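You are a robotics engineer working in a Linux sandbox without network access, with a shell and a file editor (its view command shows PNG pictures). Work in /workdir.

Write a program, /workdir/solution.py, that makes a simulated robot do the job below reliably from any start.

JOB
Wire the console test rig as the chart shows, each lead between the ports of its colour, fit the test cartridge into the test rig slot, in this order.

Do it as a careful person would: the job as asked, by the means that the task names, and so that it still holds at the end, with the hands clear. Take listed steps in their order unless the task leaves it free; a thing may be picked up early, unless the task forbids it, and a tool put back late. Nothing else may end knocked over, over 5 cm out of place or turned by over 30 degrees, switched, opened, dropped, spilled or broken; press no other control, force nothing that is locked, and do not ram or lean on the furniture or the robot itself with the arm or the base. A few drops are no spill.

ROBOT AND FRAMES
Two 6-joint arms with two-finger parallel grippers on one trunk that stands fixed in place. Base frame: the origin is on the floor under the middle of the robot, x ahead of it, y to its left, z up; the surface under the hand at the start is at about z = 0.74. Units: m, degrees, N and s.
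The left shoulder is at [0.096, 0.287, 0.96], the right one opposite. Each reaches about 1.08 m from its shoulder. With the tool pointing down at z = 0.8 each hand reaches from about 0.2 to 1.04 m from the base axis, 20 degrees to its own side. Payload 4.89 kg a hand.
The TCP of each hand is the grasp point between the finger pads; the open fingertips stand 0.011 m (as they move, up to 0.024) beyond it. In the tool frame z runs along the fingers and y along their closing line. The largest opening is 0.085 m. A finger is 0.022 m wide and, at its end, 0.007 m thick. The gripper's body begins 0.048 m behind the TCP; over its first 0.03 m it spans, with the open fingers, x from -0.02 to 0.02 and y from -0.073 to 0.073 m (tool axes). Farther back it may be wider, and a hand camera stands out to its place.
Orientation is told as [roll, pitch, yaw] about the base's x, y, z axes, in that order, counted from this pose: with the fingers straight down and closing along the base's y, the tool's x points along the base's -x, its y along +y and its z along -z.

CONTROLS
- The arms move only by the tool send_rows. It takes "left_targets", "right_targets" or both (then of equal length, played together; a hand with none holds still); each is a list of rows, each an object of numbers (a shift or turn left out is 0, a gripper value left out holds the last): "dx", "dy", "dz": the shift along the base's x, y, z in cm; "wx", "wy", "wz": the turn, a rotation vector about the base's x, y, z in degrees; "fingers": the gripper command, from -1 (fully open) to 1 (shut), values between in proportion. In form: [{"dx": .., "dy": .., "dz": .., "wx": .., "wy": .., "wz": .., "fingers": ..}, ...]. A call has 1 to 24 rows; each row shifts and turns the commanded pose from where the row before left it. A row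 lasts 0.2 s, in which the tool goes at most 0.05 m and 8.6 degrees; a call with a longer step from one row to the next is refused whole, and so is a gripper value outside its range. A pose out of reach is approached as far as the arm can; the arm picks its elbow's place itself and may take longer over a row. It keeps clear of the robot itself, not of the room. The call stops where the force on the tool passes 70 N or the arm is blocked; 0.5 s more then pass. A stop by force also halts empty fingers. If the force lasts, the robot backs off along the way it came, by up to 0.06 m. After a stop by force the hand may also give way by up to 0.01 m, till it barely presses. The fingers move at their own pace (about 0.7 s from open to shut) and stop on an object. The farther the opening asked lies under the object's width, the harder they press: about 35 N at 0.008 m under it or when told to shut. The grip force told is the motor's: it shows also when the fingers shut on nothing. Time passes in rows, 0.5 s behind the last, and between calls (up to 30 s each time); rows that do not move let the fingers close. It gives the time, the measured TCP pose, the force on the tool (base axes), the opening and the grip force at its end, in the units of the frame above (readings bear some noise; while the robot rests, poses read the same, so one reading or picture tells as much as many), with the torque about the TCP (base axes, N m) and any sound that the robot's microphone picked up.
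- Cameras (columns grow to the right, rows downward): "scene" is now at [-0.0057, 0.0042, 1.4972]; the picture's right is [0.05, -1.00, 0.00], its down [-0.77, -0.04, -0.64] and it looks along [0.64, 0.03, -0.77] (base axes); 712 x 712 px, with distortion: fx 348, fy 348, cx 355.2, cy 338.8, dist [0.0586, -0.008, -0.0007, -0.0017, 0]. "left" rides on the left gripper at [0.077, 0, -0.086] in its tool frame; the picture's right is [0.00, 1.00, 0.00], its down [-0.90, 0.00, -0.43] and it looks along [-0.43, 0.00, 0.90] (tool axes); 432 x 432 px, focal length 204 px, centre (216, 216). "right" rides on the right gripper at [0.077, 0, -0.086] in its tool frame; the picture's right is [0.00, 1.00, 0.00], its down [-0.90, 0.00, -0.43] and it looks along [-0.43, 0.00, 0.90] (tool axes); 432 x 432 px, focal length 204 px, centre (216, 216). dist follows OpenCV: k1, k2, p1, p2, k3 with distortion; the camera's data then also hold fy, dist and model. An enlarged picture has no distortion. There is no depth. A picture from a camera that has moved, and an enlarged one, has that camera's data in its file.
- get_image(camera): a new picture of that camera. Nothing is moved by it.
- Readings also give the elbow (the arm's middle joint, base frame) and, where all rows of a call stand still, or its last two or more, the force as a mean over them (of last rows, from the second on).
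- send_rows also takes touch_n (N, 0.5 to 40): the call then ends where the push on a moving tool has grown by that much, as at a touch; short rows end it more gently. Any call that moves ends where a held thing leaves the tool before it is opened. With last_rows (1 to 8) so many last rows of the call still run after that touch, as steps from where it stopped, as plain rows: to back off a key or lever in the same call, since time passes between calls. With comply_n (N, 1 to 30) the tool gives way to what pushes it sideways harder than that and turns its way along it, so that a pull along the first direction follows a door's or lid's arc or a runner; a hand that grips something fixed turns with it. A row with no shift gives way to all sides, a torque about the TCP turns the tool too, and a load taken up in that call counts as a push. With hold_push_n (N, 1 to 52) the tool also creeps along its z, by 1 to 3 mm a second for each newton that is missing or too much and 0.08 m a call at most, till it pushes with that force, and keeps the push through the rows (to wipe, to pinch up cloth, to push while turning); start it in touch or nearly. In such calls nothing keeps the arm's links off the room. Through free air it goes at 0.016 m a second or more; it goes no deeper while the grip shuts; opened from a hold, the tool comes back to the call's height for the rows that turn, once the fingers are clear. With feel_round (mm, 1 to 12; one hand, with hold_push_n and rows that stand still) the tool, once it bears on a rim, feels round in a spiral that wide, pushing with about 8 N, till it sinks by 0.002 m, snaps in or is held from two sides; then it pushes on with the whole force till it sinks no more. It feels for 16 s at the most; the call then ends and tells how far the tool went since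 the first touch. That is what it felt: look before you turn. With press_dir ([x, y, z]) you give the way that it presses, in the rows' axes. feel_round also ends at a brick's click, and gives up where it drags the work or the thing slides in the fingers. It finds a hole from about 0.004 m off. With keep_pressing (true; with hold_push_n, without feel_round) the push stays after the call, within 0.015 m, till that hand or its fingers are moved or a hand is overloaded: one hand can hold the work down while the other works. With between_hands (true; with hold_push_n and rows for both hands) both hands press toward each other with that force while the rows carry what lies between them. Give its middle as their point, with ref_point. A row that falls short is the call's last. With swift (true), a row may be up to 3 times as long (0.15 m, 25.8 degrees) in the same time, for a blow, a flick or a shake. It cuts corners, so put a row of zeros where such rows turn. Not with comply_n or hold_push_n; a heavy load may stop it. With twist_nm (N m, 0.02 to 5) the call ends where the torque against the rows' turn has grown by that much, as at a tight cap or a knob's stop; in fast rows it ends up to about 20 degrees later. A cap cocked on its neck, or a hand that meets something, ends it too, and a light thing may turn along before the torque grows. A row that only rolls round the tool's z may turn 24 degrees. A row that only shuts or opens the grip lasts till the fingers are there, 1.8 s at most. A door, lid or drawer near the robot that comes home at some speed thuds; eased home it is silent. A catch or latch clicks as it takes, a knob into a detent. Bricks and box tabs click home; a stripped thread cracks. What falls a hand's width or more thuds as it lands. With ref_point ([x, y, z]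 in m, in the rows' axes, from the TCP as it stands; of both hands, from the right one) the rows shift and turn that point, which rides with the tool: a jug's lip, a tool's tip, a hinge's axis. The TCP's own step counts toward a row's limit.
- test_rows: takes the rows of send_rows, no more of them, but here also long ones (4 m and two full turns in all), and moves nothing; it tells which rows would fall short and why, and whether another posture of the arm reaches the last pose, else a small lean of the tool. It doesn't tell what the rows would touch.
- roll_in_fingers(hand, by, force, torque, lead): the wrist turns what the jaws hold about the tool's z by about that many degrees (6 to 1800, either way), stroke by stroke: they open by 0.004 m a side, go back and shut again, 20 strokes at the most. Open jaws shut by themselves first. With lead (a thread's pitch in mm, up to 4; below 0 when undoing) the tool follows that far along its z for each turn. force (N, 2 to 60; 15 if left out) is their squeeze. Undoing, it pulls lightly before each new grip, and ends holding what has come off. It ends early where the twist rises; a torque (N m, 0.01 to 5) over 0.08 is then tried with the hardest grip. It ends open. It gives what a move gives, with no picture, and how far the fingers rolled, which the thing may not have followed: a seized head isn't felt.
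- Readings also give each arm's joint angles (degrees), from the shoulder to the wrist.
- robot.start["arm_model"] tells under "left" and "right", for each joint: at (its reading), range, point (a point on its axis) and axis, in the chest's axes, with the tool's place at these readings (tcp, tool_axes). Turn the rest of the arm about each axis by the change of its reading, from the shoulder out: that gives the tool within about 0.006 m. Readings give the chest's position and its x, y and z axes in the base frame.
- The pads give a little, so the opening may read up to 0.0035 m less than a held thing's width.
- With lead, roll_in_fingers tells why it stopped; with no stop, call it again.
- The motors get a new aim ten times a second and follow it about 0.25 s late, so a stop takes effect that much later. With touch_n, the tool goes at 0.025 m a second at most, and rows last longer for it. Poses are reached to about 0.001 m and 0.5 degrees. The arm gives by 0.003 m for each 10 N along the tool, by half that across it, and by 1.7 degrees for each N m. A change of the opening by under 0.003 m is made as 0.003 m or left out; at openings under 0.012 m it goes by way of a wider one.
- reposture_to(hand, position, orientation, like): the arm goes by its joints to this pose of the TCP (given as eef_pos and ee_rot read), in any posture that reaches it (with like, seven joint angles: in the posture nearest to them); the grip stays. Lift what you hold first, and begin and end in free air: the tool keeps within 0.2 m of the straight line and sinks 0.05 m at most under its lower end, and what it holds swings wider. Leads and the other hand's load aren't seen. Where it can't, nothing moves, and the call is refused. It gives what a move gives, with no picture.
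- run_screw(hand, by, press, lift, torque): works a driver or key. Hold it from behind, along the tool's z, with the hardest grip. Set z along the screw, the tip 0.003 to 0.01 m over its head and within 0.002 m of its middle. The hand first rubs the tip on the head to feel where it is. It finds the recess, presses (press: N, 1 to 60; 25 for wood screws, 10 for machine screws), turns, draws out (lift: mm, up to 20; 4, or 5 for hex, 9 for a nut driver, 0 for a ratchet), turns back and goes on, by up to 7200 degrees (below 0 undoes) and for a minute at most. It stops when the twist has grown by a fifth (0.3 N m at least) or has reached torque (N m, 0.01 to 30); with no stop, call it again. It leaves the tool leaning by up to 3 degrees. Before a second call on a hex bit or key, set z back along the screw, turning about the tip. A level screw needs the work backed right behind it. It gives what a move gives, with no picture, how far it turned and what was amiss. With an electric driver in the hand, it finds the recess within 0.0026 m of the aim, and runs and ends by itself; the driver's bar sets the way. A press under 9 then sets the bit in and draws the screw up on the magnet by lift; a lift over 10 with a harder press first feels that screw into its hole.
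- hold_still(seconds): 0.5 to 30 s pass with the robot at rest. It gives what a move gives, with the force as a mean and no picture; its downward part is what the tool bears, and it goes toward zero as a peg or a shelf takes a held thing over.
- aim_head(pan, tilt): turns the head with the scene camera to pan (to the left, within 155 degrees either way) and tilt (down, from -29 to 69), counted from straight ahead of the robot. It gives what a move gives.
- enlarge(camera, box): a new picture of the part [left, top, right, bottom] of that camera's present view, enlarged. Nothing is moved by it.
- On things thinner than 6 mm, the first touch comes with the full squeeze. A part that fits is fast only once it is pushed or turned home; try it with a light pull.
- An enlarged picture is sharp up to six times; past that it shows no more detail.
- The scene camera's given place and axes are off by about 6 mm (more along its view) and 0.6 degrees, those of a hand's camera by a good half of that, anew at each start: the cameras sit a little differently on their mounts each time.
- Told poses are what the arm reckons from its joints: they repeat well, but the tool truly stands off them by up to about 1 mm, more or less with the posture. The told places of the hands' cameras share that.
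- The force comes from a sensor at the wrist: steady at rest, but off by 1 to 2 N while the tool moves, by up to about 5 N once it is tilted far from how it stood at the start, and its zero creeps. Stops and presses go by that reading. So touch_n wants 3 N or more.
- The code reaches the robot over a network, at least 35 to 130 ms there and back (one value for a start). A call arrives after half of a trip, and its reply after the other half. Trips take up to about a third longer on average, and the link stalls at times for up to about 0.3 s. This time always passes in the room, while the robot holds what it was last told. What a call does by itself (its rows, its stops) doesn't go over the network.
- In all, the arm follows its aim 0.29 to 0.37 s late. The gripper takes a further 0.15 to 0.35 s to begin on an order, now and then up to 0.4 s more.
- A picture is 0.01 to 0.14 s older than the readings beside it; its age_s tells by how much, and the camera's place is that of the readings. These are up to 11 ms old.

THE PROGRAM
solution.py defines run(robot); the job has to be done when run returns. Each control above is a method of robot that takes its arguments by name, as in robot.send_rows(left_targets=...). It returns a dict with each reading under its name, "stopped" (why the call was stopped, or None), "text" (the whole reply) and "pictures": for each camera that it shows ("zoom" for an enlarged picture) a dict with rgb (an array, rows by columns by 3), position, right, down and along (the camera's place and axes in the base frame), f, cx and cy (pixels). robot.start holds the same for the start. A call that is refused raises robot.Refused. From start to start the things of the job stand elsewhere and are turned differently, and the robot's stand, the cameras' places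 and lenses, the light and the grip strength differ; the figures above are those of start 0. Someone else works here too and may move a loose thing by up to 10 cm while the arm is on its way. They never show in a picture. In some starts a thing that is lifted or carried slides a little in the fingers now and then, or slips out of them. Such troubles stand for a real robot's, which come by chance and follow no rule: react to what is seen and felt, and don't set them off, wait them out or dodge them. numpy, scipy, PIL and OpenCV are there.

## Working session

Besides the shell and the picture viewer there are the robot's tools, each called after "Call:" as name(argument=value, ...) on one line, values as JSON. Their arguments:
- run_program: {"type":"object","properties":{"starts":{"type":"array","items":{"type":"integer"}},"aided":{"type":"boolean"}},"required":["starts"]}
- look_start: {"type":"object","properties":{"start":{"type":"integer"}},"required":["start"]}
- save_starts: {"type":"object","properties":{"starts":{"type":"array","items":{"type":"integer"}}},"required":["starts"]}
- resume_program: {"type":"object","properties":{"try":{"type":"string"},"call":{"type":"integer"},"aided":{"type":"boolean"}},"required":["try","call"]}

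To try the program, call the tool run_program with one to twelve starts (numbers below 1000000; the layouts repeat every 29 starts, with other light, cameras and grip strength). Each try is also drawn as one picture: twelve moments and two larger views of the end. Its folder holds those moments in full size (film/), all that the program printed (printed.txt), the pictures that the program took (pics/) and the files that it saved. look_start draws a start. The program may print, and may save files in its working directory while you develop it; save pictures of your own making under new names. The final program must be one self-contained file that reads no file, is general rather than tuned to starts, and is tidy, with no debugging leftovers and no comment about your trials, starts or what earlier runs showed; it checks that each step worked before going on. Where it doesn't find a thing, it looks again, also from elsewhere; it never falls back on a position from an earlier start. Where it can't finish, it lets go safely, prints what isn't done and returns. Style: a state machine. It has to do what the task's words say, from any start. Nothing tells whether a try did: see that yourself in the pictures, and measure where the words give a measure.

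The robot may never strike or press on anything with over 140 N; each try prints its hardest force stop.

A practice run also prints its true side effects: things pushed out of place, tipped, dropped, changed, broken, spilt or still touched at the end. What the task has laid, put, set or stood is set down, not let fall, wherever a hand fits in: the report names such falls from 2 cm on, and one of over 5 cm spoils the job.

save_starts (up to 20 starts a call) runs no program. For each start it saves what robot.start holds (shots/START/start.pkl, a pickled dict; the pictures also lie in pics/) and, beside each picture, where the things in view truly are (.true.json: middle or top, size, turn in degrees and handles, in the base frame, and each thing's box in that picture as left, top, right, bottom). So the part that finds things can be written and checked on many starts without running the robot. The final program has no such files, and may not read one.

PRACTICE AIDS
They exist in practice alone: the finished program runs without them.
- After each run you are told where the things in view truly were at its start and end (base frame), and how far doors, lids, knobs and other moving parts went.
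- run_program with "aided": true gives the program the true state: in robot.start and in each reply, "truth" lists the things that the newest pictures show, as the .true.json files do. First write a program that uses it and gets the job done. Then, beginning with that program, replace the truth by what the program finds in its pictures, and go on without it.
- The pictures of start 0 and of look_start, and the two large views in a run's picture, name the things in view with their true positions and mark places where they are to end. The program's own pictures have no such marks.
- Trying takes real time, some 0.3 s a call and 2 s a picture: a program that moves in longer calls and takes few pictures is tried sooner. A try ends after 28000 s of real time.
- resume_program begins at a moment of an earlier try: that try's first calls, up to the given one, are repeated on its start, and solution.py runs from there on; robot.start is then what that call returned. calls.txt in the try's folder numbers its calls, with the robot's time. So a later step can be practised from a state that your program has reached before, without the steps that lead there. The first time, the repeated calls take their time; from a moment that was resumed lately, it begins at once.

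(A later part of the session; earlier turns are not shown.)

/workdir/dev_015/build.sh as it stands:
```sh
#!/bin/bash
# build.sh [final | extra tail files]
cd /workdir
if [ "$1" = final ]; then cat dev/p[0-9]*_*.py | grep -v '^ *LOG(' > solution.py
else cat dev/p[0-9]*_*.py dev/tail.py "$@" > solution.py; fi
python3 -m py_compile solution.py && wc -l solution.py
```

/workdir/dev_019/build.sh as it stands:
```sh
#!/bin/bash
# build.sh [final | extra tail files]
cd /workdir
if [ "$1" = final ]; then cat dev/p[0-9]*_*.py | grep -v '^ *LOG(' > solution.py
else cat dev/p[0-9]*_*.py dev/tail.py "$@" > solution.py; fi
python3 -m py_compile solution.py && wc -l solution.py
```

Call:
run_program(starts=[580,581,583,585,588,591,593,596,599,602,605,607], aided=true)

```text
start 580: the program ran to its end; ended at 647 s after 375 calls; force stops 0; side effects: none; picture: runs/033_start580/film.png
truly, at the start (base frame, m): patch lead middle [0.655, 0.533, 0.743]; power plug middle [0.749, 0.554, 0.746], turned -90.0 degrees; power plug middle [0.749, 0.512, 0.746], turned -90.0 degrees; patch lead middle [0.656, 0.601, 0.743]; phono plug middle [0.748, 0.622, 0.746], turned -90.0 degrees; phono plug middle [0.748, 0.58, 0.746], turned -90.0 degrees; patch lead middle [0.795, 0.581, 0.746]; phono plug middle [0.848, 0.573, 0.746], turned -125.0 degrees; phono plug middle [0.824, 0.539, 0.746], turned -125.0 degrees; patch lead middle [0.583, -0.475, 0.743]; phono plug middle [0.659, -0.417, 0.746], turned -65.0 degrees; phono plug middle [0.677, -0.455, 0.746], turned -65.0 degrees; patch lead middle [0.756, -0.552, 0.743]; monitor plug middle [0.84, -0.502, 0.746], turned -72.0 degrees; monitor plug middle [0.854, -0.542, 0.746], turned -72.0 degrees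; test cartridge middle [0.818, 0.417, 0.785], turned -1.0 degrees
truly, at the end (base frame, m): patch lead middle [0.685, 0.278, 0.762]; power plug middle [0.774, 0.323, 0.783], turned -91.0 degrees; power plug middle [0.773, 0.231, 0.783], turned -91.0 degrees; patch lead middle [0.725, 0.001, 0.762]; phono plug middle [0.769, -0.092, 0.784], turned -90.0 degrees; phono plug middle [0.771, 0.081, 0.784], turned -91.0 degrees; patch lead middle [0.73, 0.077, 0.785]; phono plug middle [0.772, 0.17, 0.784], turned -87.0 degrees; phono plug middle [0.77, -0.001, 0.784], turned 86.0 degrees; patch lead middle [0.69, 0.044, 0.779]; phono plug middle [0.769, -0.047, 0.784], turned -92.0 degrees; phono plug middle [0.771, 0.125, 0.784], turned 90.0 degrees; patch lead middle [0.68, -0.196, 0.786]; monitor plug middle [0.769, -0.259, 0.784], turned -91.0 degrees; monitor plug middle [0.771, -0.146, 0.784], turned 90.0 degrees; test cartridge middle [0.818, 0.417, 0.785], turned -1.0 degrees
PLAN ('black', 'lifted') partial red
Done: the rig is wired and the cartridge is fitted.
{'survey': 1, 'find_plug': 14, 'sight_plug': 12, 'take_plug': 12, 'push_plug': 13, 'recover': 2, 'unplug': 3, 'find_cartridge': 1}

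start 581: the program ran to its end; ended at 672 s after 413 calls; force stops 5, the hardest at 70 N; side effects: rig board was pushed out of place; picture: runs/033_start581/film.png
truly, at the start (base frame, m): patch lead middle [0.447, 0.495, 0.743]; power plug middle [0.543, 0.497, 0.746], turned -101.0 degrees; power plug middle [0.535, 0.456, 0.746], turned -101.0 degrees; patch lead middle [0.506, 0.551, 0.743]; phono plug middle [0.598, 0.572, 0.746], turned -90.0 degrees; phono plug middle [0.598, 0.53, 0.746], turned -90.0 degrees; patch lead middle [0.759, 0.477, 0.743]; phono plug middle [0.821, 0.549, 0.746], turned -54.0 degrees; phono plug middle [0.846, 0.516, 0.746], turned -54.0 degrees; patch lead middle [0.557, -0.486, 0.743]; phono plug middle [0.651, -0.506, 0.746], turned -114.0 degrees; phono plug middle [0.634, -0.544, 0.746], turned -114.0 degrees; patch lead middle [0.436, -0.583, 0.743]; monitor plug middle [0.53, -0.557, 0.746], turned -86.0 degrees; monitor plug middle [0.533, -0.599, 0.746], turned -86.0 degrees; test cartridge middle [0.627, 0.387, 0.785], turned -2.0 degrees
truly, at the end (base frame, m): patch lead middle [0.441, 0.098, 0.76]; power plug middle [0.529, 0.142, 0.784], turned -91.0 degrees; power plug middle [0.528, 0.05, 0.784], turned -91.0 degrees; patch lead middle [0.446, -0.185, 0.762]; phono plug middle [0.526, -0.1, 0.784], turned -90.0 degrees; phono plug middle [0.523, -0.272, 0.784], turned -92.0 degrees; patch lead middle [0.448, -0.092, 0.792]; phono plug middle [0.525, -0.182, 0.784], turned -91.0 degrees; phono plug middle [0.527, -0.01, 0.784], turned 90.0 degrees; patch lead middle [0.483, -0.14, 0.776]; phono plug middle [0.524, -0.228, 0.784], turned -90.0 degrees; phono plug middle [0.526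, -0.054, 0.784], turned -92.0 degrees; patch lead middle [0.439, -0.392, 0.781]; monitor plug middle [0.503, -0.318, 0.746], turned 135.0 degrees; monitor plug middle [0.521, -0.44, 0.784], turned 91.0 degrees; test cartridge middle [0.574, 0.244, 0.785], turned -1.0 degrees
PLAN ('yellow', 'lane') both blue
Stopped, as the blue lead could not be plugged in. Not done: the blue lead, the cartridge.
{'survey': 1, 'find_plug': 23, 'sight_plug': 15, 'take_plug': 15, 'push_plug': 11, 'put_down': 3, 'recover': 3, 'unplug': 10}

start 583: the program ran to its end; ended at 552 s after 318 calls; force stops 0; side effects: none; picture: runs/033_start583/film.png
truly, at the start (base frame, m): patch lead middle [0.438, 0.438, 0.743]; power plug middle [0.534, 0.436, 0.746], turned -104.0 degrees; power plug middle [0.524, 0.395, 0.746], turned -104.0 degrees; patch lead middle [0.497, 0.507, 0.743]; phono plug middle [0.59, 0.526, 0.746], turned -92.0 degrees; phono plug middle [0.589, 0.484, 0.746], turned -92.0 degrees; patch lead middle [0.742, 0.358, 0.746]; phono plug middle [0.793, 0.338, 0.746], turned -79.0 degrees; phono plug middle [0.8, 0.297, 0.746], turned -79.0 degrees; patch lead middle [0.485, -0.556, 0.743]; phono plug middle [0.575, -0.524, 0.746], turned -83.0 degrees; phono plug middle [0.58, -0.566, 0.746], turned -83.0 degrees; patch lead middle [0.628, -0.609, 0.743]; monitor plug middle [0.704, -0.548, 0.746], turned -64.0 degrees; monitor plug middle [0.723, -0.586, 0.746], turned -64.0 degrees; test cartridge middle [0.641, 0.339, 0.785], turned 1.0 degrees
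truly, at the end (base frame, m): patch lead middle [0.501, 0.174, 0.753]; power plug middle [0.574, 0.242, 0.746], turned -71.0 degrees; power plug middle [0.601, 0.151, 0.784], turned -89.0 degrees; patch lead middle [0.529, -0.087, 0.763]; phono plug middle [0.606, 0.001, 0.784], turned -87.0 degrees; phono plug middle [0.609, -0.171, 0.784], turned -90.0 degrees; patch lead middle [0.529, 0.012, 0.773]; phono plug middle [0.604, 0.091, 0.784], turned -87.0 degrees; phono plug middle [0.607, -0.081, 0.784], turned -89.0 degrees; patch lead middle [0.526, -0.038, 0.772]; phono plug middle [0.609, -0.126, 0.784], turned -89.0 degrees; phono plug middle [0.605, 0.046, 0.784], turned 92.0 degrees; patch lead middle [0.554, -0.264, 0.769]; monitor plug middle [0.616, -0.338, 0.784], turned -89.0 degrees; monitor plug middle [0.613, -0.225, 0.784], turned -89.0 degrees; test cartridge middle [0.642, 0.339, 0.785], turned 1.0 degrees
PLAN ('red', 'second') both black
Done: the rig is wired and the cartridge is fitted.
{'survey': 1, 'find_plug': 12, 'sight_plug': 12, 'take_plug': 12, 'push_plug': 12, 'recover': 2, 'unplug': 1, 'find_cartridge': 1}

start 585: the program ran to its end; ended at 496 s after 303 calls; force stops 0; side effects: none; picture: runs/033_start585/film.png
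truly, at the start (base frame, m): patch lead middle [0.498, 0.421, 0.743]; power plug middle [0.566, 0.489, 0.746], turned -58.0 degrees; power plug middle [0.588, 0.453, 0.746], turned -58.0 degrees; patch lead middle [0.456, 0.551, 0.743]; phono plug middle [0.548, 0.572, 0.746], turned -90.0 degrees; phono plug middle [0.548, 0.53, 0.746], turned -90.0 degrees; patch lead middle [0.671, 0.418, 0.743]; phono plug middle [0.753, 0.437, 0.746], turned -71.0 degrees; phono plug middle [0.767, 0.398, 0.746], turned -71.0 degrees; patch lead middle [0.402, -0.518, 0.743]; phono plug middle [0.491, -0.484, 0.746], turned -82.0 degrees; phono plug middle [0.498, -0.529, 0.747], turned -83.0 degrees; patch lead middle [0.54, -0.535, 0.743]; monitor plug middle [0.636, -0.519, 0.746], turned -92.0 degrees; monitor plug middle [0.634, -0.561, 0.746], turned -92.0 degrees; test cartridge middle [0.587, 0.363, 0.785], turned 0.0 degrees
truly, at the end (base frame, m): patch lead middle [0.455, 0.222, 0.762]; power plug middle [0.543, 0.268, 0.784], turned -90.0 degrees; power plug middle [0.543, 0.176, 0.783], turned -90.0 degrees; patch lead middle [0.48, -0.058, 0.772]; phono plug middle [0.542, -0.146, 0.784], turned -93.0 degrees; phono plug middle [0.542, 0.026, 0.784], turned -90.0 degrees; patch lead middle [0.463, 0.022, 0.775]; phono plug middle [0.542, -0.057, 0.784], turned 89.0 degrees; phono plug middle [0.543, 0.116, 0.784], turned 91.0 degrees; patch lead middle [0.464, -0.01, 0.769]; phono plug middle [0.542, -0.102, 0.784], turned -91.0 degrees; phono plug middle [0.543, 0.071, 0.784], turned 90.0 degrees; patch lead middle [0.455, -0.257, 0.763]; monitor plug middle [0.544, -0.201, 0.784], turned -90.0 degrees; monitor plug middle [0.544, -0.314, 0.784], turned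 -90.0 degrees; test cartridge middle [0.587, 0.363, 0.785], turned 0.0 degrees
PLAN ('yellow', 'lane') one red
Done: the rig is wired and the cartridge is fitted.
{'survey': 1, 'find_plug': 13, 'sight_plug': 12, 'take_plug': 12, 'push_plug': 11, 'recover': 2, 'unplug': 1, 'find_cartridge': 1}

start 588: the program ran to its end; ended at 508 s after 295 calls; force stops 0; side effects: none; picture: runs/033_start588/film.png
truly, at the start (base frame, m): patch lead middle [0.562, 0.526, 0.743]; power plug middle [0.653, 0.556, 0.746], turned -85.0 degrees; power plug middle [0.657, 0.514, 0.746], turned -85.0 degrees; patch lead middle [0.459, 0.616, 0.742]; phono plug middle [0.554, 0.621, 0.746], turned -100.0 degrees; phono plug middle [0.547, 0.579, 0.746], turned -100.0 degrees; patch lead middle [0.779, 0.518, 0.743]; phono plug middle [0.859, 0.568, 0.746], turned -71.0 degrees; phono plug middle [0.874, 0.529, 0.746], turned -70.0 degrees; patch lead middle [0.686, -0.512, 0.743]; phono plug middle [0.779, -0.49, 0.746], turned -89.0 degrees; phono plug middle [0.779, -0.532, 0.746], turned -89.0 degrees; patch lead middle [0.615, -0.485, 0.745]; monitor plug middle [0.712, -0.471, 0.746], turned -94.0 degrees; monitor plug middle [0.709, -0.513, 0.746], turned -96.0 degrees; test cartridge middle [0.717, 0.424, 0.785], turned -8.0 degrees
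truly, at the end (base frame, m): patch lead middle [0.566, 0.302, 0.763]; power plug middle [0.661, 0.336, 0.784], turned -98.0 degrees; power plug middle [0.648, 0.245, 0.783], turned -98.0 degrees; patch lead middle [0.546, 0.029, 0.763]; phono plug middle [0.626, 0.096, 0.785], turned -98.0 degrees; phono plug middle [0.602, -0.074, 0.784], turned -100.0 degrees; patch lead middle [0.55, 0.112, 0.771]; phono plug middle [0.614, 0.015, 0.784], turned 81.0 degrees; phono plug middle [0.639, 0.185, 0.784], turned 83.0 degrees; patch lead middle [0.543, 0.07, 0.767]; phono plug middle [0.608, -0.03, 0.784], turned -100.0 degrees; phono plug middle [0.632, 0.141, 0.784], turned 82.0 degrees; patch lead middle [0.5, -0.173, 0.763]; monitor plug middle [0.596, -0.129, 0.784], turned -98.0 degrees; monitor plug middle [0.58, -0.24, 0.784], turned -98.0 degrees; test cartridge middle [0.717, 0.424, 0.785], turned -8.0 degrees
PLAN ('yellow', 'lifted') false red
Done: the rig is wired and the cartridge is fitted.
{'survey': 1, 'find_plug': 11, 'sight_plug': 11, 'take_plug': 11, 'push_plug': 12, 'recover': 1, 'unplug': 1, 'find_cartridge': 1}

start 591: the program ran to its end; ended at 900 s after 496 calls; force stops 0; side effects: none; picture: runs/033_start591/film.png
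truly, at the start (base frame, m): patch lead middle [0.478, 0.557, 0.745]; power plug middle [0.559, 0.62, 0.746], turned -62.0 degrees; power plug middle [0.574, 0.555, 0.746], turned -75.0 degrees; patch lead middle [0.545, 0.613, 0.743]; phono plug middle [0.638, 0.629, 0.746], turned -94.0 degrees; phono plug middle [0.637, 0.587, 0.746], turned -91.0 degrees; patch lead middle [0.771, 0.462, 0.747]; phono plug middle [0.821, 0.459, 0.746], turned -60.0 degrees; phono plug middle [0.842, 0.423, 0.746], turned -60.0 degrees; patch lead middle [0.454, -0.459, 0.743]; phono plug middle [0.541, -0.419, 0.746], turned -75.0 degrees; phono plug middle [0.548, -0.459, 0.746], turned -80.0 degrees; patch lead middle [0.465, -0.523, 0.743]; monitor plug middle [0.561, -0.511, 0.746], turned -94.0 degrees; monitor plug middle [0.559, -0.552, 0.746], turned -95.0 degrees; test cartridge middle [0.666, 0.445, 0.785], turned -4.0 degrees
truly, at the end (base frame, m): patch lead middle [0.47, 0.094, 0.772]; power plug middle [0.499, 0.098, 0.748], turned -164.0 degrees; power plug middle [0.559, 0.028, 0.749], turned -146.0 degrees; patch lead middle [0.518, 0.03, 0.762]; phono plug middle [0.602, 0.111, 0.783], turned -93.0 degrees; phono plug middle [0.591, -0.06, 0.784], turned -95.0 degrees; patch lead middle [0.504, 0.13, 0.767]; phono plug middle [0.608, 0.201, 0.784], turned 87.0 degrees; phono plug middle [0.445, 0.079, 0.748], turned 154.0 degrees; patch lead middle [0.522, 0.076, 0.762]; phono plug middle [0.594, -0.016, 0.783], turned -94.0 degrees; phono plug middle [0.605, 0.156, 0.783], turned 89.0 degrees; patch lead middle [0.547, -0.153, 0.763]; monitor plug middle [0.583, -0.227, 0.784], turned -94.0 degrees; monitor plug middle [0.59, -0.115, 0.784], turned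 -94.0 degrees; test cartridge middle [0.669, 0.445, 0.785], turned -4.0 degrees
PLAN ('yellow', 'lifted') both yellow
Stopped, as the yellow lead could not be plugged in. Not done: the yellow lead, the cartridge.
{'survey': 1, 'find_plug': 23, 'sight_plug': 20, 'take_plug': 20, 'push_plug': 17, 'put_down': 8, 'recover': 3, 'unplug': 2}

start 593: the program ran to its end; ended at 517 s after 310 calls; force stops 0; side effects: none; picture: runs/033_start593/film.png
truly, at the start (base frame, m): patch lead middle [0.533, 0.497, 0.743]; power plug middle [0.629, 0.501, 0.746], turned -100.0 degrees; power plug middle [0.622, 0.46, 0.746], turned -100.0 degrees; patch lead middle [0.538, 0.556, 0.743]; phono plug middle [0.631, 0.577, 0.746], turned -90.0 degrees; phono plug middle [0.631, 0.535, 0.746], turned -90.0 degrees; patch lead middle [0.799, 0.466, 0.743]; phono plug middle [0.88, 0.514, 0.746], turned -69.0 degrees; phono plug middle [0.895, 0.475, 0.746], turned -69.0 degrees; patch lead middle [0.566, -0.545, 0.743]; phono plug middle [0.655, -0.509, 0.746], turned -81.0 degrees; phono plug middle [0.661, -0.551, 0.746], turned -81.0 degrees; patch lead middle [0.642, -0.539, 0.744]; monitor plug middle [0.739, -0.514, 0.746], turned -99.0 degrees; monitor plug middle [0.733, -0.556, 0.746], turned -99.0 degrees; test cartridge middle [0.688, 0.391, 0.785], turned 2.0 degrees
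truly, at the end (base frame, m): patch lead middle [0.561, 0.246, 0.762]; power plug middle [0.648, 0.295, 0.784], turned -88.0 degrees; power plug middle [0.651, 0.203, 0.783], turned -88.0 degrees; patch lead middle [0.582, -0.036, 0.763]; phono plug middle [0.657, 0.053, 0.784], turned -87.0 degrees; phono plug middle [0.663, -0.119, 0.784], turned -89.0 degrees; patch lead middle [0.592, 0.055, 0.769]; phono plug middle [0.66, -0.029, 0.784], turned -89.0 degrees; phono plug middle [0.653, 0.143, 0.784], turned -87.0 degrees; patch lead middle [0.616, 0.011, 0.775]; phono plug middle [0.662, -0.075, 0.783], turned -88.0 degrees; phono plug middle [0.654, 0.098, 0.784], turned -89.0 degrees; patch lead middle [0.581, -0.223, 0.772]; monitor plug middle [0.672, -0.286, 0.784], turned -88.0 degrees; monitor plug middle [0.668, -0.174, 0.784], turned 93.0 degrees; test cartridge middle [0.688, 0.392, 0.785], turned 2.0 degrees
PLAN ('white', 'lifted') one yellow
Done: the rig is wired and the cartridge is fitted.
{'survey': 1, 'find_plug': 13, 'sight_plug': 12, 'take_plug': 12, 'push_plug': 11, 'recover': 2, 'unplug': 1, 'find_cartridge': 1}

start 596: the program ran to its end; ended at 676 s after 384 calls; force stops 0; side effects: none; picture: runs/033_start596/film.png
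truly, at the start (base frame, m): patch lead middle [0.63, 0.471, 0.743]; power plug middle [0.721, 0.5, 0.746], turned -85.0 degrees; power plug middle [0.725, 0.458, 0.746], turned -85.0 degrees; patch lead middle [0.606, 0.551, 0.743]; phono plug middle [0.698, 0.572, 0.746], turned -90.0 degrees; phono plug middle [0.698, 0.53, 0.746], turned -90.0 degrees; patch lead middle [0.912, 0.33, 0.743]; phono plug middle [0.986, 0.39, 0.746], turned -64.0 degrees; phono plug middle [1.004, 0.352, 0.746], turned -64.0 degrees; patch lead middle [0.612, -0.544, 0.743]; phono plug middle [0.707, -0.534, 0.746], turned -96.0 degrees; phono plug middle [0.702, -0.576, 0.746], turned -96.0 degrees; patch lead middle [0.689, -0.592, 0.744]; monitor plug middle [0.778, -0.562, 0.746], turned -76.0 degrees; monitor plug middle [0.788, -0.603, 0.746], turned -76.0 degrees; test cartridge middle [0.746, 0.391, 0.785], turned -1.0 degrees
truly, at the end (base frame, m): patch lead middle [0.664, 0.268, 0.761]; power plug middle [0.701, 0.205, 0.784], turned -91.0 degrees; power plug middle [0.702, 0.297, 0.784], turned -91.0 degrees; patch lead middle [0.627, -0.031, 0.769]; phono plug middle [0.697, -0.118, 0.784], turned -92.0 degrees; phono plug middle [0.699, 0.054, 0.784], turned -90.0 degrees; patch lead middle [0.619, 0.059, 0.768]; phono plug middle [0.7, 0.144, 0.784], turned -89.0 degrees; phono plug middle [0.698, -0.028, 0.784], turned -91.0 degrees; patch lead middle [0.665, 0.028, 0.785]; phono plug middle [0.697, -0.072, 0.784], turned -94.0 degrees; phono plug middle [0.698, 0.1, 0.783], turned -98.0 degrees; patch lead middle [0.609, -0.224, 0.785]; monitor plug middle [0.698, -0.285, 0.784], turned -91.0 degrees; monitor plug middle [0.698, -0.172, 0.784], turned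 90.0 degrees; test cartridge middle [0.746, 0.391, 0.785], turned -1.0 degrees
PLAN ('yellow', 'lifted') partial red
Done: the rig is wired and the cartridge is fitted.
{'survey': 1, 'find_plug': 14, 'sight_plug': 12, 'take_plug': 12, 'push_plug': 15, 'recover': 2, 'unplug': 3, 'find_cartridge': 1}

start 599: the program ran to its end; ended at 497 s after 291 calls; force stops 0; side effects: none; picture: runs/033_start599/film.png
truly, at the start (base frame, m): patch lead middle [0.609, 0.481, 0.743]; power plug middle [0.701, 0.507, 0.746], turned -87.0 degrees; power plug middle [0.703, 0.465, 0.746], turned -87.0 degrees; patch lead middle [0.507, 0.566, 0.742]; phono plug middle [0.602, 0.572, 0.746], turned -99.0 degrees; phono plug middle [0.596, 0.531, 0.746], turned -98.0 degrees; patch lead middle [0.879, 0.478, 0.743]; phono plug middle [0.97, 0.505, 0.746], turned -86.0 degrees; phono plug middle [0.973, 0.463, 0.746], turned -86.0 degrees; patch lead middle [0.617, -0.54, 0.743]; phono plug middle [0.696, -0.486, 0.746], turned -69.0 degrees; phono plug middle [0.712, -0.525, 0.746], turned -69.0 degrees; patch lead middle [0.716, -0.582, 0.743]; monitor plug middle [0.812, -0.564, 0.746], turned -92.0 degrees; monitor plug middle [0.811, -0.606, 0.746], turned -92.0 degrees; test cartridge middle [0.752, 0.379, 0.785], turned -4.0 degrees
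truly, at the end (base frame, m): patch lead middle [0.61, 0.249, 0.762]; power plug middle [0.701, 0.288, 0.783], turned -95.0 degrees; power plug middle [0.694, 0.196, 0.783], turned -94.0 degrees; patch lead middle [0.61, -0.034, 0.776]; phono plug middle [0.669, -0.126, 0.784], turned -95.0 degrees; phono plug middle [0.683, 0.046, 0.784], turned -93.0 degrees; patch lead middle [0.601, 0.052, 0.774]; phono plug middle [0.69, 0.136, 0.784], turned -93.0 degrees; phono plug middle [0.676, -0.036, 0.784], turned -95.0 degrees; patch lead middle [0.604, 0.022, 0.769]; phono plug middle [0.673, -0.08, 0.783], turned -96.0 degrees; phono plug middle [0.686, 0.092, 0.783], turned 86.0 degrees; patch lead middle [0.623, -0.248, 0.763]; monitor plug middle [0.659, -0.293, 0.784], turned -94.0 degrees; monitor plug middle [0.668, -0.18, 0.784], turned -94.0 degrees; test cartridge middle [0.752, 0.379, 0.785], turned -4.0 degrees
PLAN ('blue', 'lifted') false red
Done: the rig is wired and the cartridge is fitted.
{'survey': 1, 'find_plug': 12, 'sight_plug': 11, 'take_plug': 11, 'push_plug': 11, 'recover': 1, 'unplug': 1, 'find_cartridge': 1}

start 602: the program ran to its end; ended at 558 s after 326 calls; force stops 0; side effects: none; picture: runs/033_start602/film.png
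truly, at the start (base frame, m): patch lead middle [0.43, 0.463, 0.739]; power plug middle [0.522, 0.487, 0.746], turned -88.0 degrees; power plug middle [0.524, 0.446, 0.746], turned -88.0 degrees; patch lead middle [0.556, 0.551, 0.743]; phono plug middle [0.648, 0.572, 0.746], turned -90.0 degrees; phono plug middle [0.648, 0.53, 0.746], turned -90.0 degrees; patch lead middle [0.877, 0.43, 0.743]; phono plug middle [0.967, 0.46, 0.746], turned -84.0 degrees; phono plug middle [0.971, 0.419, 0.746], turned -84.0 degrees; patch lead middle [0.541, -0.513, 0.743]; phono plug middle [0.635, -0.496, 0.746], turned -92.0 degrees; phono plug middle [0.633, -0.538, 0.746], turned -92.0 degrees; patch lead middle [0.557, -0.593, 0.743]; monitor plug middle [0.652, -0.569, 0.746], turned -88.0 degrees; monitor plug middle [0.653, -0.611, 0.746], turned -88.0 degrees; test cartridge middle [0.678, 0.401, 0.785], turned 1.0 degrees
truly, at the end (base frame, m): patch lead middle [0.548, 0.258, 0.762]; power plug middle [0.636, 0.306, 0.784], turned -89.0 degrees; power plug middle [0.637, 0.214, 0.783], turned -89.0 degrees; patch lead middle [0.561, -0.023, 0.762]; phono plug middle [0.638, 0.064, 0.784], turned -88.0 degrees; phono plug middle [0.64, -0.109, 0.784], turned -91.0 degrees; patch lead middle [0.56, 0.065, 0.764]; phono plug middle [0.637, 0.154, 0.784], turned -89.0 degrees; phono plug middle [0.639, -0.019, 0.784], turned -91.0 degrees; patch lead middle [0.574, 0.02, 0.781]; phono plug middle [0.638, 0.108, 0.784], turned -86.0 degrees; phono plug middle [0.639, -0.064, 0.784], turned 91.0 degrees; patch lead middle [0.553, -0.214, 0.78]; monitor plug middle [0.644, -0.276, 0.784], turned -90.0 degrees; monitor plug middle [0.643, -0.163, 0.784], turned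 91.0 degrees; test cartridge middle [0.678, 0.401, 0.785], turned 1.0 degrees
PLAN ('white', 'lane') partial white
Done: the rig is wired and the cartridge is fitted.
{'survey': 1, 'find_plug': 13, 'sight_plug': 12, 'take_plug': 12, 'push_plug': 12, 'recover': 2, 'unplug': 2, 'find_cartridge': 1}

start 605: the program ran to its end; ended at 596 s after 353 calls; force stops 0; side effects: none; picture: runs/033_start605/film.png
truly, at the start (base frame, m): patch lead middle [0.471, 0.437, 0.743]; power plug middle [0.556, 0.483, 0.746], turned -75.0 degrees; power plug middle [0.567, 0.442, 0.746], turned -75.0 degrees; patch lead middle [0.553, 0.561, 0.743]; phono plug middle [0.647, 0.575, 0.746], turned -94.0 degrees; phono plug middle [0.644, 0.533, 0.746], turned -94.0 degrees; patch lead middle [0.854, 0.433, 0.743]; phono plug middle [0.944, 0.404, 0.746], turned -120.0 degrees; phono plug middle [0.923, 0.368, 0.746], turned -120.0 degrees; patch lead middle [0.493, -0.493, 0.743]; phono plug middle [0.588, -0.484, 0.746], turned -97.0 degrees; phono plug middle [0.582, -0.526, 0.746], turned -97.0 degrees; patch lead middle [0.63, -0.552, 0.743]; monitor plug middle [0.723, -0.518, 0.746], turned -87.0 degrees; monitor plug middle [0.726, -0.56, 0.746], turned -87.0 degrees; test cartridge middle [0.7, 0.373, 0.785], turned -3.0 degrees
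truly, at the end (base frame, m): patch lead middle [0.56, 0.238, 0.762]; power plug middle [0.651, 0.28, 0.783], turned -93.0 degrees; power plug middle [0.645, 0.188, 0.783], turned -93.0 degrees; patch lead middle [0.552, -0.043, 0.765]; phono plug middle [0.636, 0.038, 0.784], turned -92.0 degrees; phono plug middle [0.626, -0.134, 0.784], turned -94.0 degrees; patch lead middle [0.555, 0.042, 0.771]; phono plug middle [0.642, 0.128, 0.784], turned -92.0 degrees; phono plug middle [0.631, -0.044, 0.784], turned -94.0 degrees; patch lead middle [0.557, 0.011, 0.773]; phono plug middle [0.628, -0.088, 0.783], turned -95.0 degrees; phono plug middle [0.639, 0.083, 0.784], turned 87.0 degrees; patch lead middle [0.584, -0.228, 0.766]; monitor plug middle [0.618, -0.301, 0.784], turned -94.0 degrees; monitor plug middle [0.625, -0.188, 0.784], turned -94.0 degrees; test cartridge middle [0.7, 0.372, 0.785], turned -3.0 degrees
PLAN ('blue', 'lane') both black
Done: the rig is wired and the cartridge is fitted.
{'survey': 1, 'find_plug': 13, 'sight_plug': 13, 'take_plug': 13, 'push_plug': 13, 'recover': 3, 'unplug': 2, 'find_cartridge': 1}

start 607: the program ran to its end; ended at 530 s after 315 calls; force stops 0; side effects: none; picture: runs/033_start607/film.png
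truly, at the start (base frame, m): patch lead middle [0.401, 0.317, 0.742]; power plug middle [0.466, 0.387, 0.746], turned -56.0 degrees; power plug middle [0.489, 0.352, 0.746], turned -56.0 degrees; patch lead middle [0.506, 0.451, 0.743]; phono plug middle [0.598, 0.472, 0.746], turned -90.0 degrees; phono plug middle [0.598, 0.43, 0.746], turned -90.0 degrees; patch lead middle [0.733, 0.333, 0.743]; phono plug middle [0.8, 0.309, 0.746], turned -89.0 degrees; phono plug middle [0.801, 0.267, 0.746], turned -89.0 degrees; patch lead middle [0.534, -0.645, 0.743]; phono plug middle [0.624, -0.612, 0.746], turned -83.0 degrees; phono plug middle [0.629, -0.654, 0.746], turned -83.0 degrees; patch lead middle [0.603, -0.648, 0.744]; monitor plug middle [0.693, -0.605, 0.746], turned -82.0 degrees; monitor plug middle [0.699, -0.647, 0.746], turned -82.0 degrees; test cartridge middle [0.644, 0.293, 0.785], turned -4.0 degrees
truly, at the end (base frame, m): patch lead middle [0.503, 0.161, 0.763]; power plug middle [0.594, 0.201, 0.784], turned -94.0 degrees; power plug middle [0.588, 0.11, 0.784], turned -94.0 degrees; patch lead middle [0.492, -0.121, 0.763]; phono plug middle [0.577, -0.041, 0.784], turned -93.0 degrees; phono plug middle [0.564, -0.212, 0.784], turned -95.0 degrees; patch lead middle [0.501, -0.021, 0.777]; phono plug middle [0.583, 0.049, 0.784], turned -93.0 degrees; phono plug middle [0.571, -0.123, 0.784], turned -95.0 degrees; patch lead middle [0.494, -0.072, 0.775]; phono plug middle [0.567, -0.167, 0.784], turned -95.0 degrees; phono plug middle [0.58, 0.005, 0.784], turned 88.0 degrees; patch lead middle [0.468, -0.31, 0.779]; monitor plug middle [0.555, -0.379, 0.784], turned 85.0 degrees; monitor plug middle [0.563, -0.267, 0.784],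 turned 86.0 degrees; test cartridge middle [0.645, 0.293, 0.785], turned -4.0 degrees
PLAN ('black', 'lifted') partial blue
Done: the rig is wired and the cartridge is fitted.
{'survey': 1, 'find_plug': 12, 'sight_plug': 12, 'take_plug': 12, 'push_plug': 11, 'put_down': 1, 'recover': 1, 'unplug': 1, 'find_cartridge': 1}
```

```bash
cd /workdir && ls && ls dev && wc -l dev/p*.py && cat dev/build.sh && cat dev/x8.py
```

```text
__pycache__
dev
dev_015
dev_019
dev_022
dev_027
pics
runs
shots
solution.py
solution_021.py
solution_027.py
start0
tmp
base.py
base2.py
build.sh
colstat.py
e1.py
e2.py
e3.py
e4.py
e5.py
e6.py
ed.py
ends.py
mont.py
p1_head.py
p2_colour.py
p3_rig.py
p4_plug.py
p4_z_cartridge.py
p5_hand.py
p5_z_grasp.py
p6_job.py
prog.py
rec.py
seq.py
sum1.py
sum2.py
t1.py
t10.py
t11.py
t12.py
t13.py
t14.py
t15.py
t16.py
t17.py
t18.py
t19.py
t2.py
t20.py
t21.py
t22.py
t23.py
t24.py
t25.py
t3.py
t4.py
t5.py
t6.py
t7.py
t8.py
t9.py
tail.py
util.py
wset.py
wtest.py
wtest2.py
wtest3.py
wtest4.py
x1.py
x2.py
x3.py
x4.py
x5.py
x6.py
x7.py
x8.py
  189 dev/p1_head.py
   44 dev/p2_colour.py
   93 dev/p3_rig.py
  258 dev/p4_plug.py
   74 dev/p4_z_cartridge.py
  250 dev/p5_hand.py
   85 dev/p5_z_grasp.py
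  731 dev/p6_job.py
   21 dev/prog.py
 1745 total
#!/bin/bash
# build.sh [final | extra tail files]
cd /workdir
if [ "$1" = final ]; then
python3 - <<'P'
import glob,re
parts=[re.sub(r'(?m)^ *LOG\(.*\n','',open(f).read()).strip('\n') for f in sorted(glob.glob('dev/p[0-9]*_*.py'))]
open('solution.py','w').write(re.sub(r'\n{4,}','\n\n\n','\n\n\n'.join(parts))+'\n')
P
else cat dev/p[0-9]*_*.py dev/tail.py "$@" > solution.py; fi
python3 -m py_compile solution.py && wc -l solution.py

class Trial(Job):
    """One mishap while wiring (drop) and one before the wiring check."""
    def __init__(s, robot):
        super().__init__(robot)
        s.rng = r = np.random.default_rng(int(robot.start['pictures']['scene']['rgb'].sum()))
        s.drop = (str(r.choice(list(PORTS))), str(r.choice(['lifted', 'lane', 'lane', 'second'])))
        s.mode = str(r.choice(['partial', 'one', 'both', 'false'])); s.victim = str(r.choice(['red', 'white', 'yellow', 'red', 'blue', 'black']))
        print('PLAN', s.drop, s.mode, s.victim)
    def slip(s):
        note('SLIP', s.drop, s.hand.pose.position); s.drop = None
        s.hand.grip(0.03); s.hand.grip(0.0)
    def lift_lead(s):
        y = super().lift_lead()
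        if s.drop == (s.lead.colour, 'lifted'): s.slip()
        elif s.drop == (s.lead.colour, 'lane'):
            to = y + s.rng.uniform(0.2, 1) * (s.port + s.trail * 0.31 - y)
            s.hand.move(s.hanging(LANE_X - 0.025, y), s.hanging(LANE_X - 0.025, to), smoothing=5); s.slip()
        return y
    def raise_plug(s):
        nxt = super().raise_plug()
        if s.drop == (s.lead.colour, 'second'): s.slip()
        return nxt
    def check_wiring(s):
        mode, s.mode = s.mode, None
        if mode:
            lead = next(l for l in s.leads if l.colour == s.victim); ys = list(s.rng.permutation(PORTS[s.victim]))
            note('SABOTAGE', mode, s.victim, ys)
            if mode == 'false':
                s.lead, s.port, lead.place = lead, float(ys[0]), point(LANE_X, ys[0], LYING_Z)
                return s.unplug
            for y in ys[:1 + (mode == 'both')]:
                pose = Hold.usual(lead.least_pitch).pose(port_at(y)); s.use(s.hand_for(pose)); h = s.hand
                h.travel(pose.shifted(0.03 * Z), opening=WIDE_OPENING); h.move(pose, touch_n=5); h.grip(0.0)
                note('grip', h.width)
                if s.holds_plug(): h.shift(-(0.009 if mode == 'partial' else 0.03) * X, speed=0.01)
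                h.grip(WIDE_OPENING); h.shift(0.05 * Z - 0.01 * X, speed=0.08)
        return super().check_wiring()
    def find_cartridge(s):
        return s.finish
```

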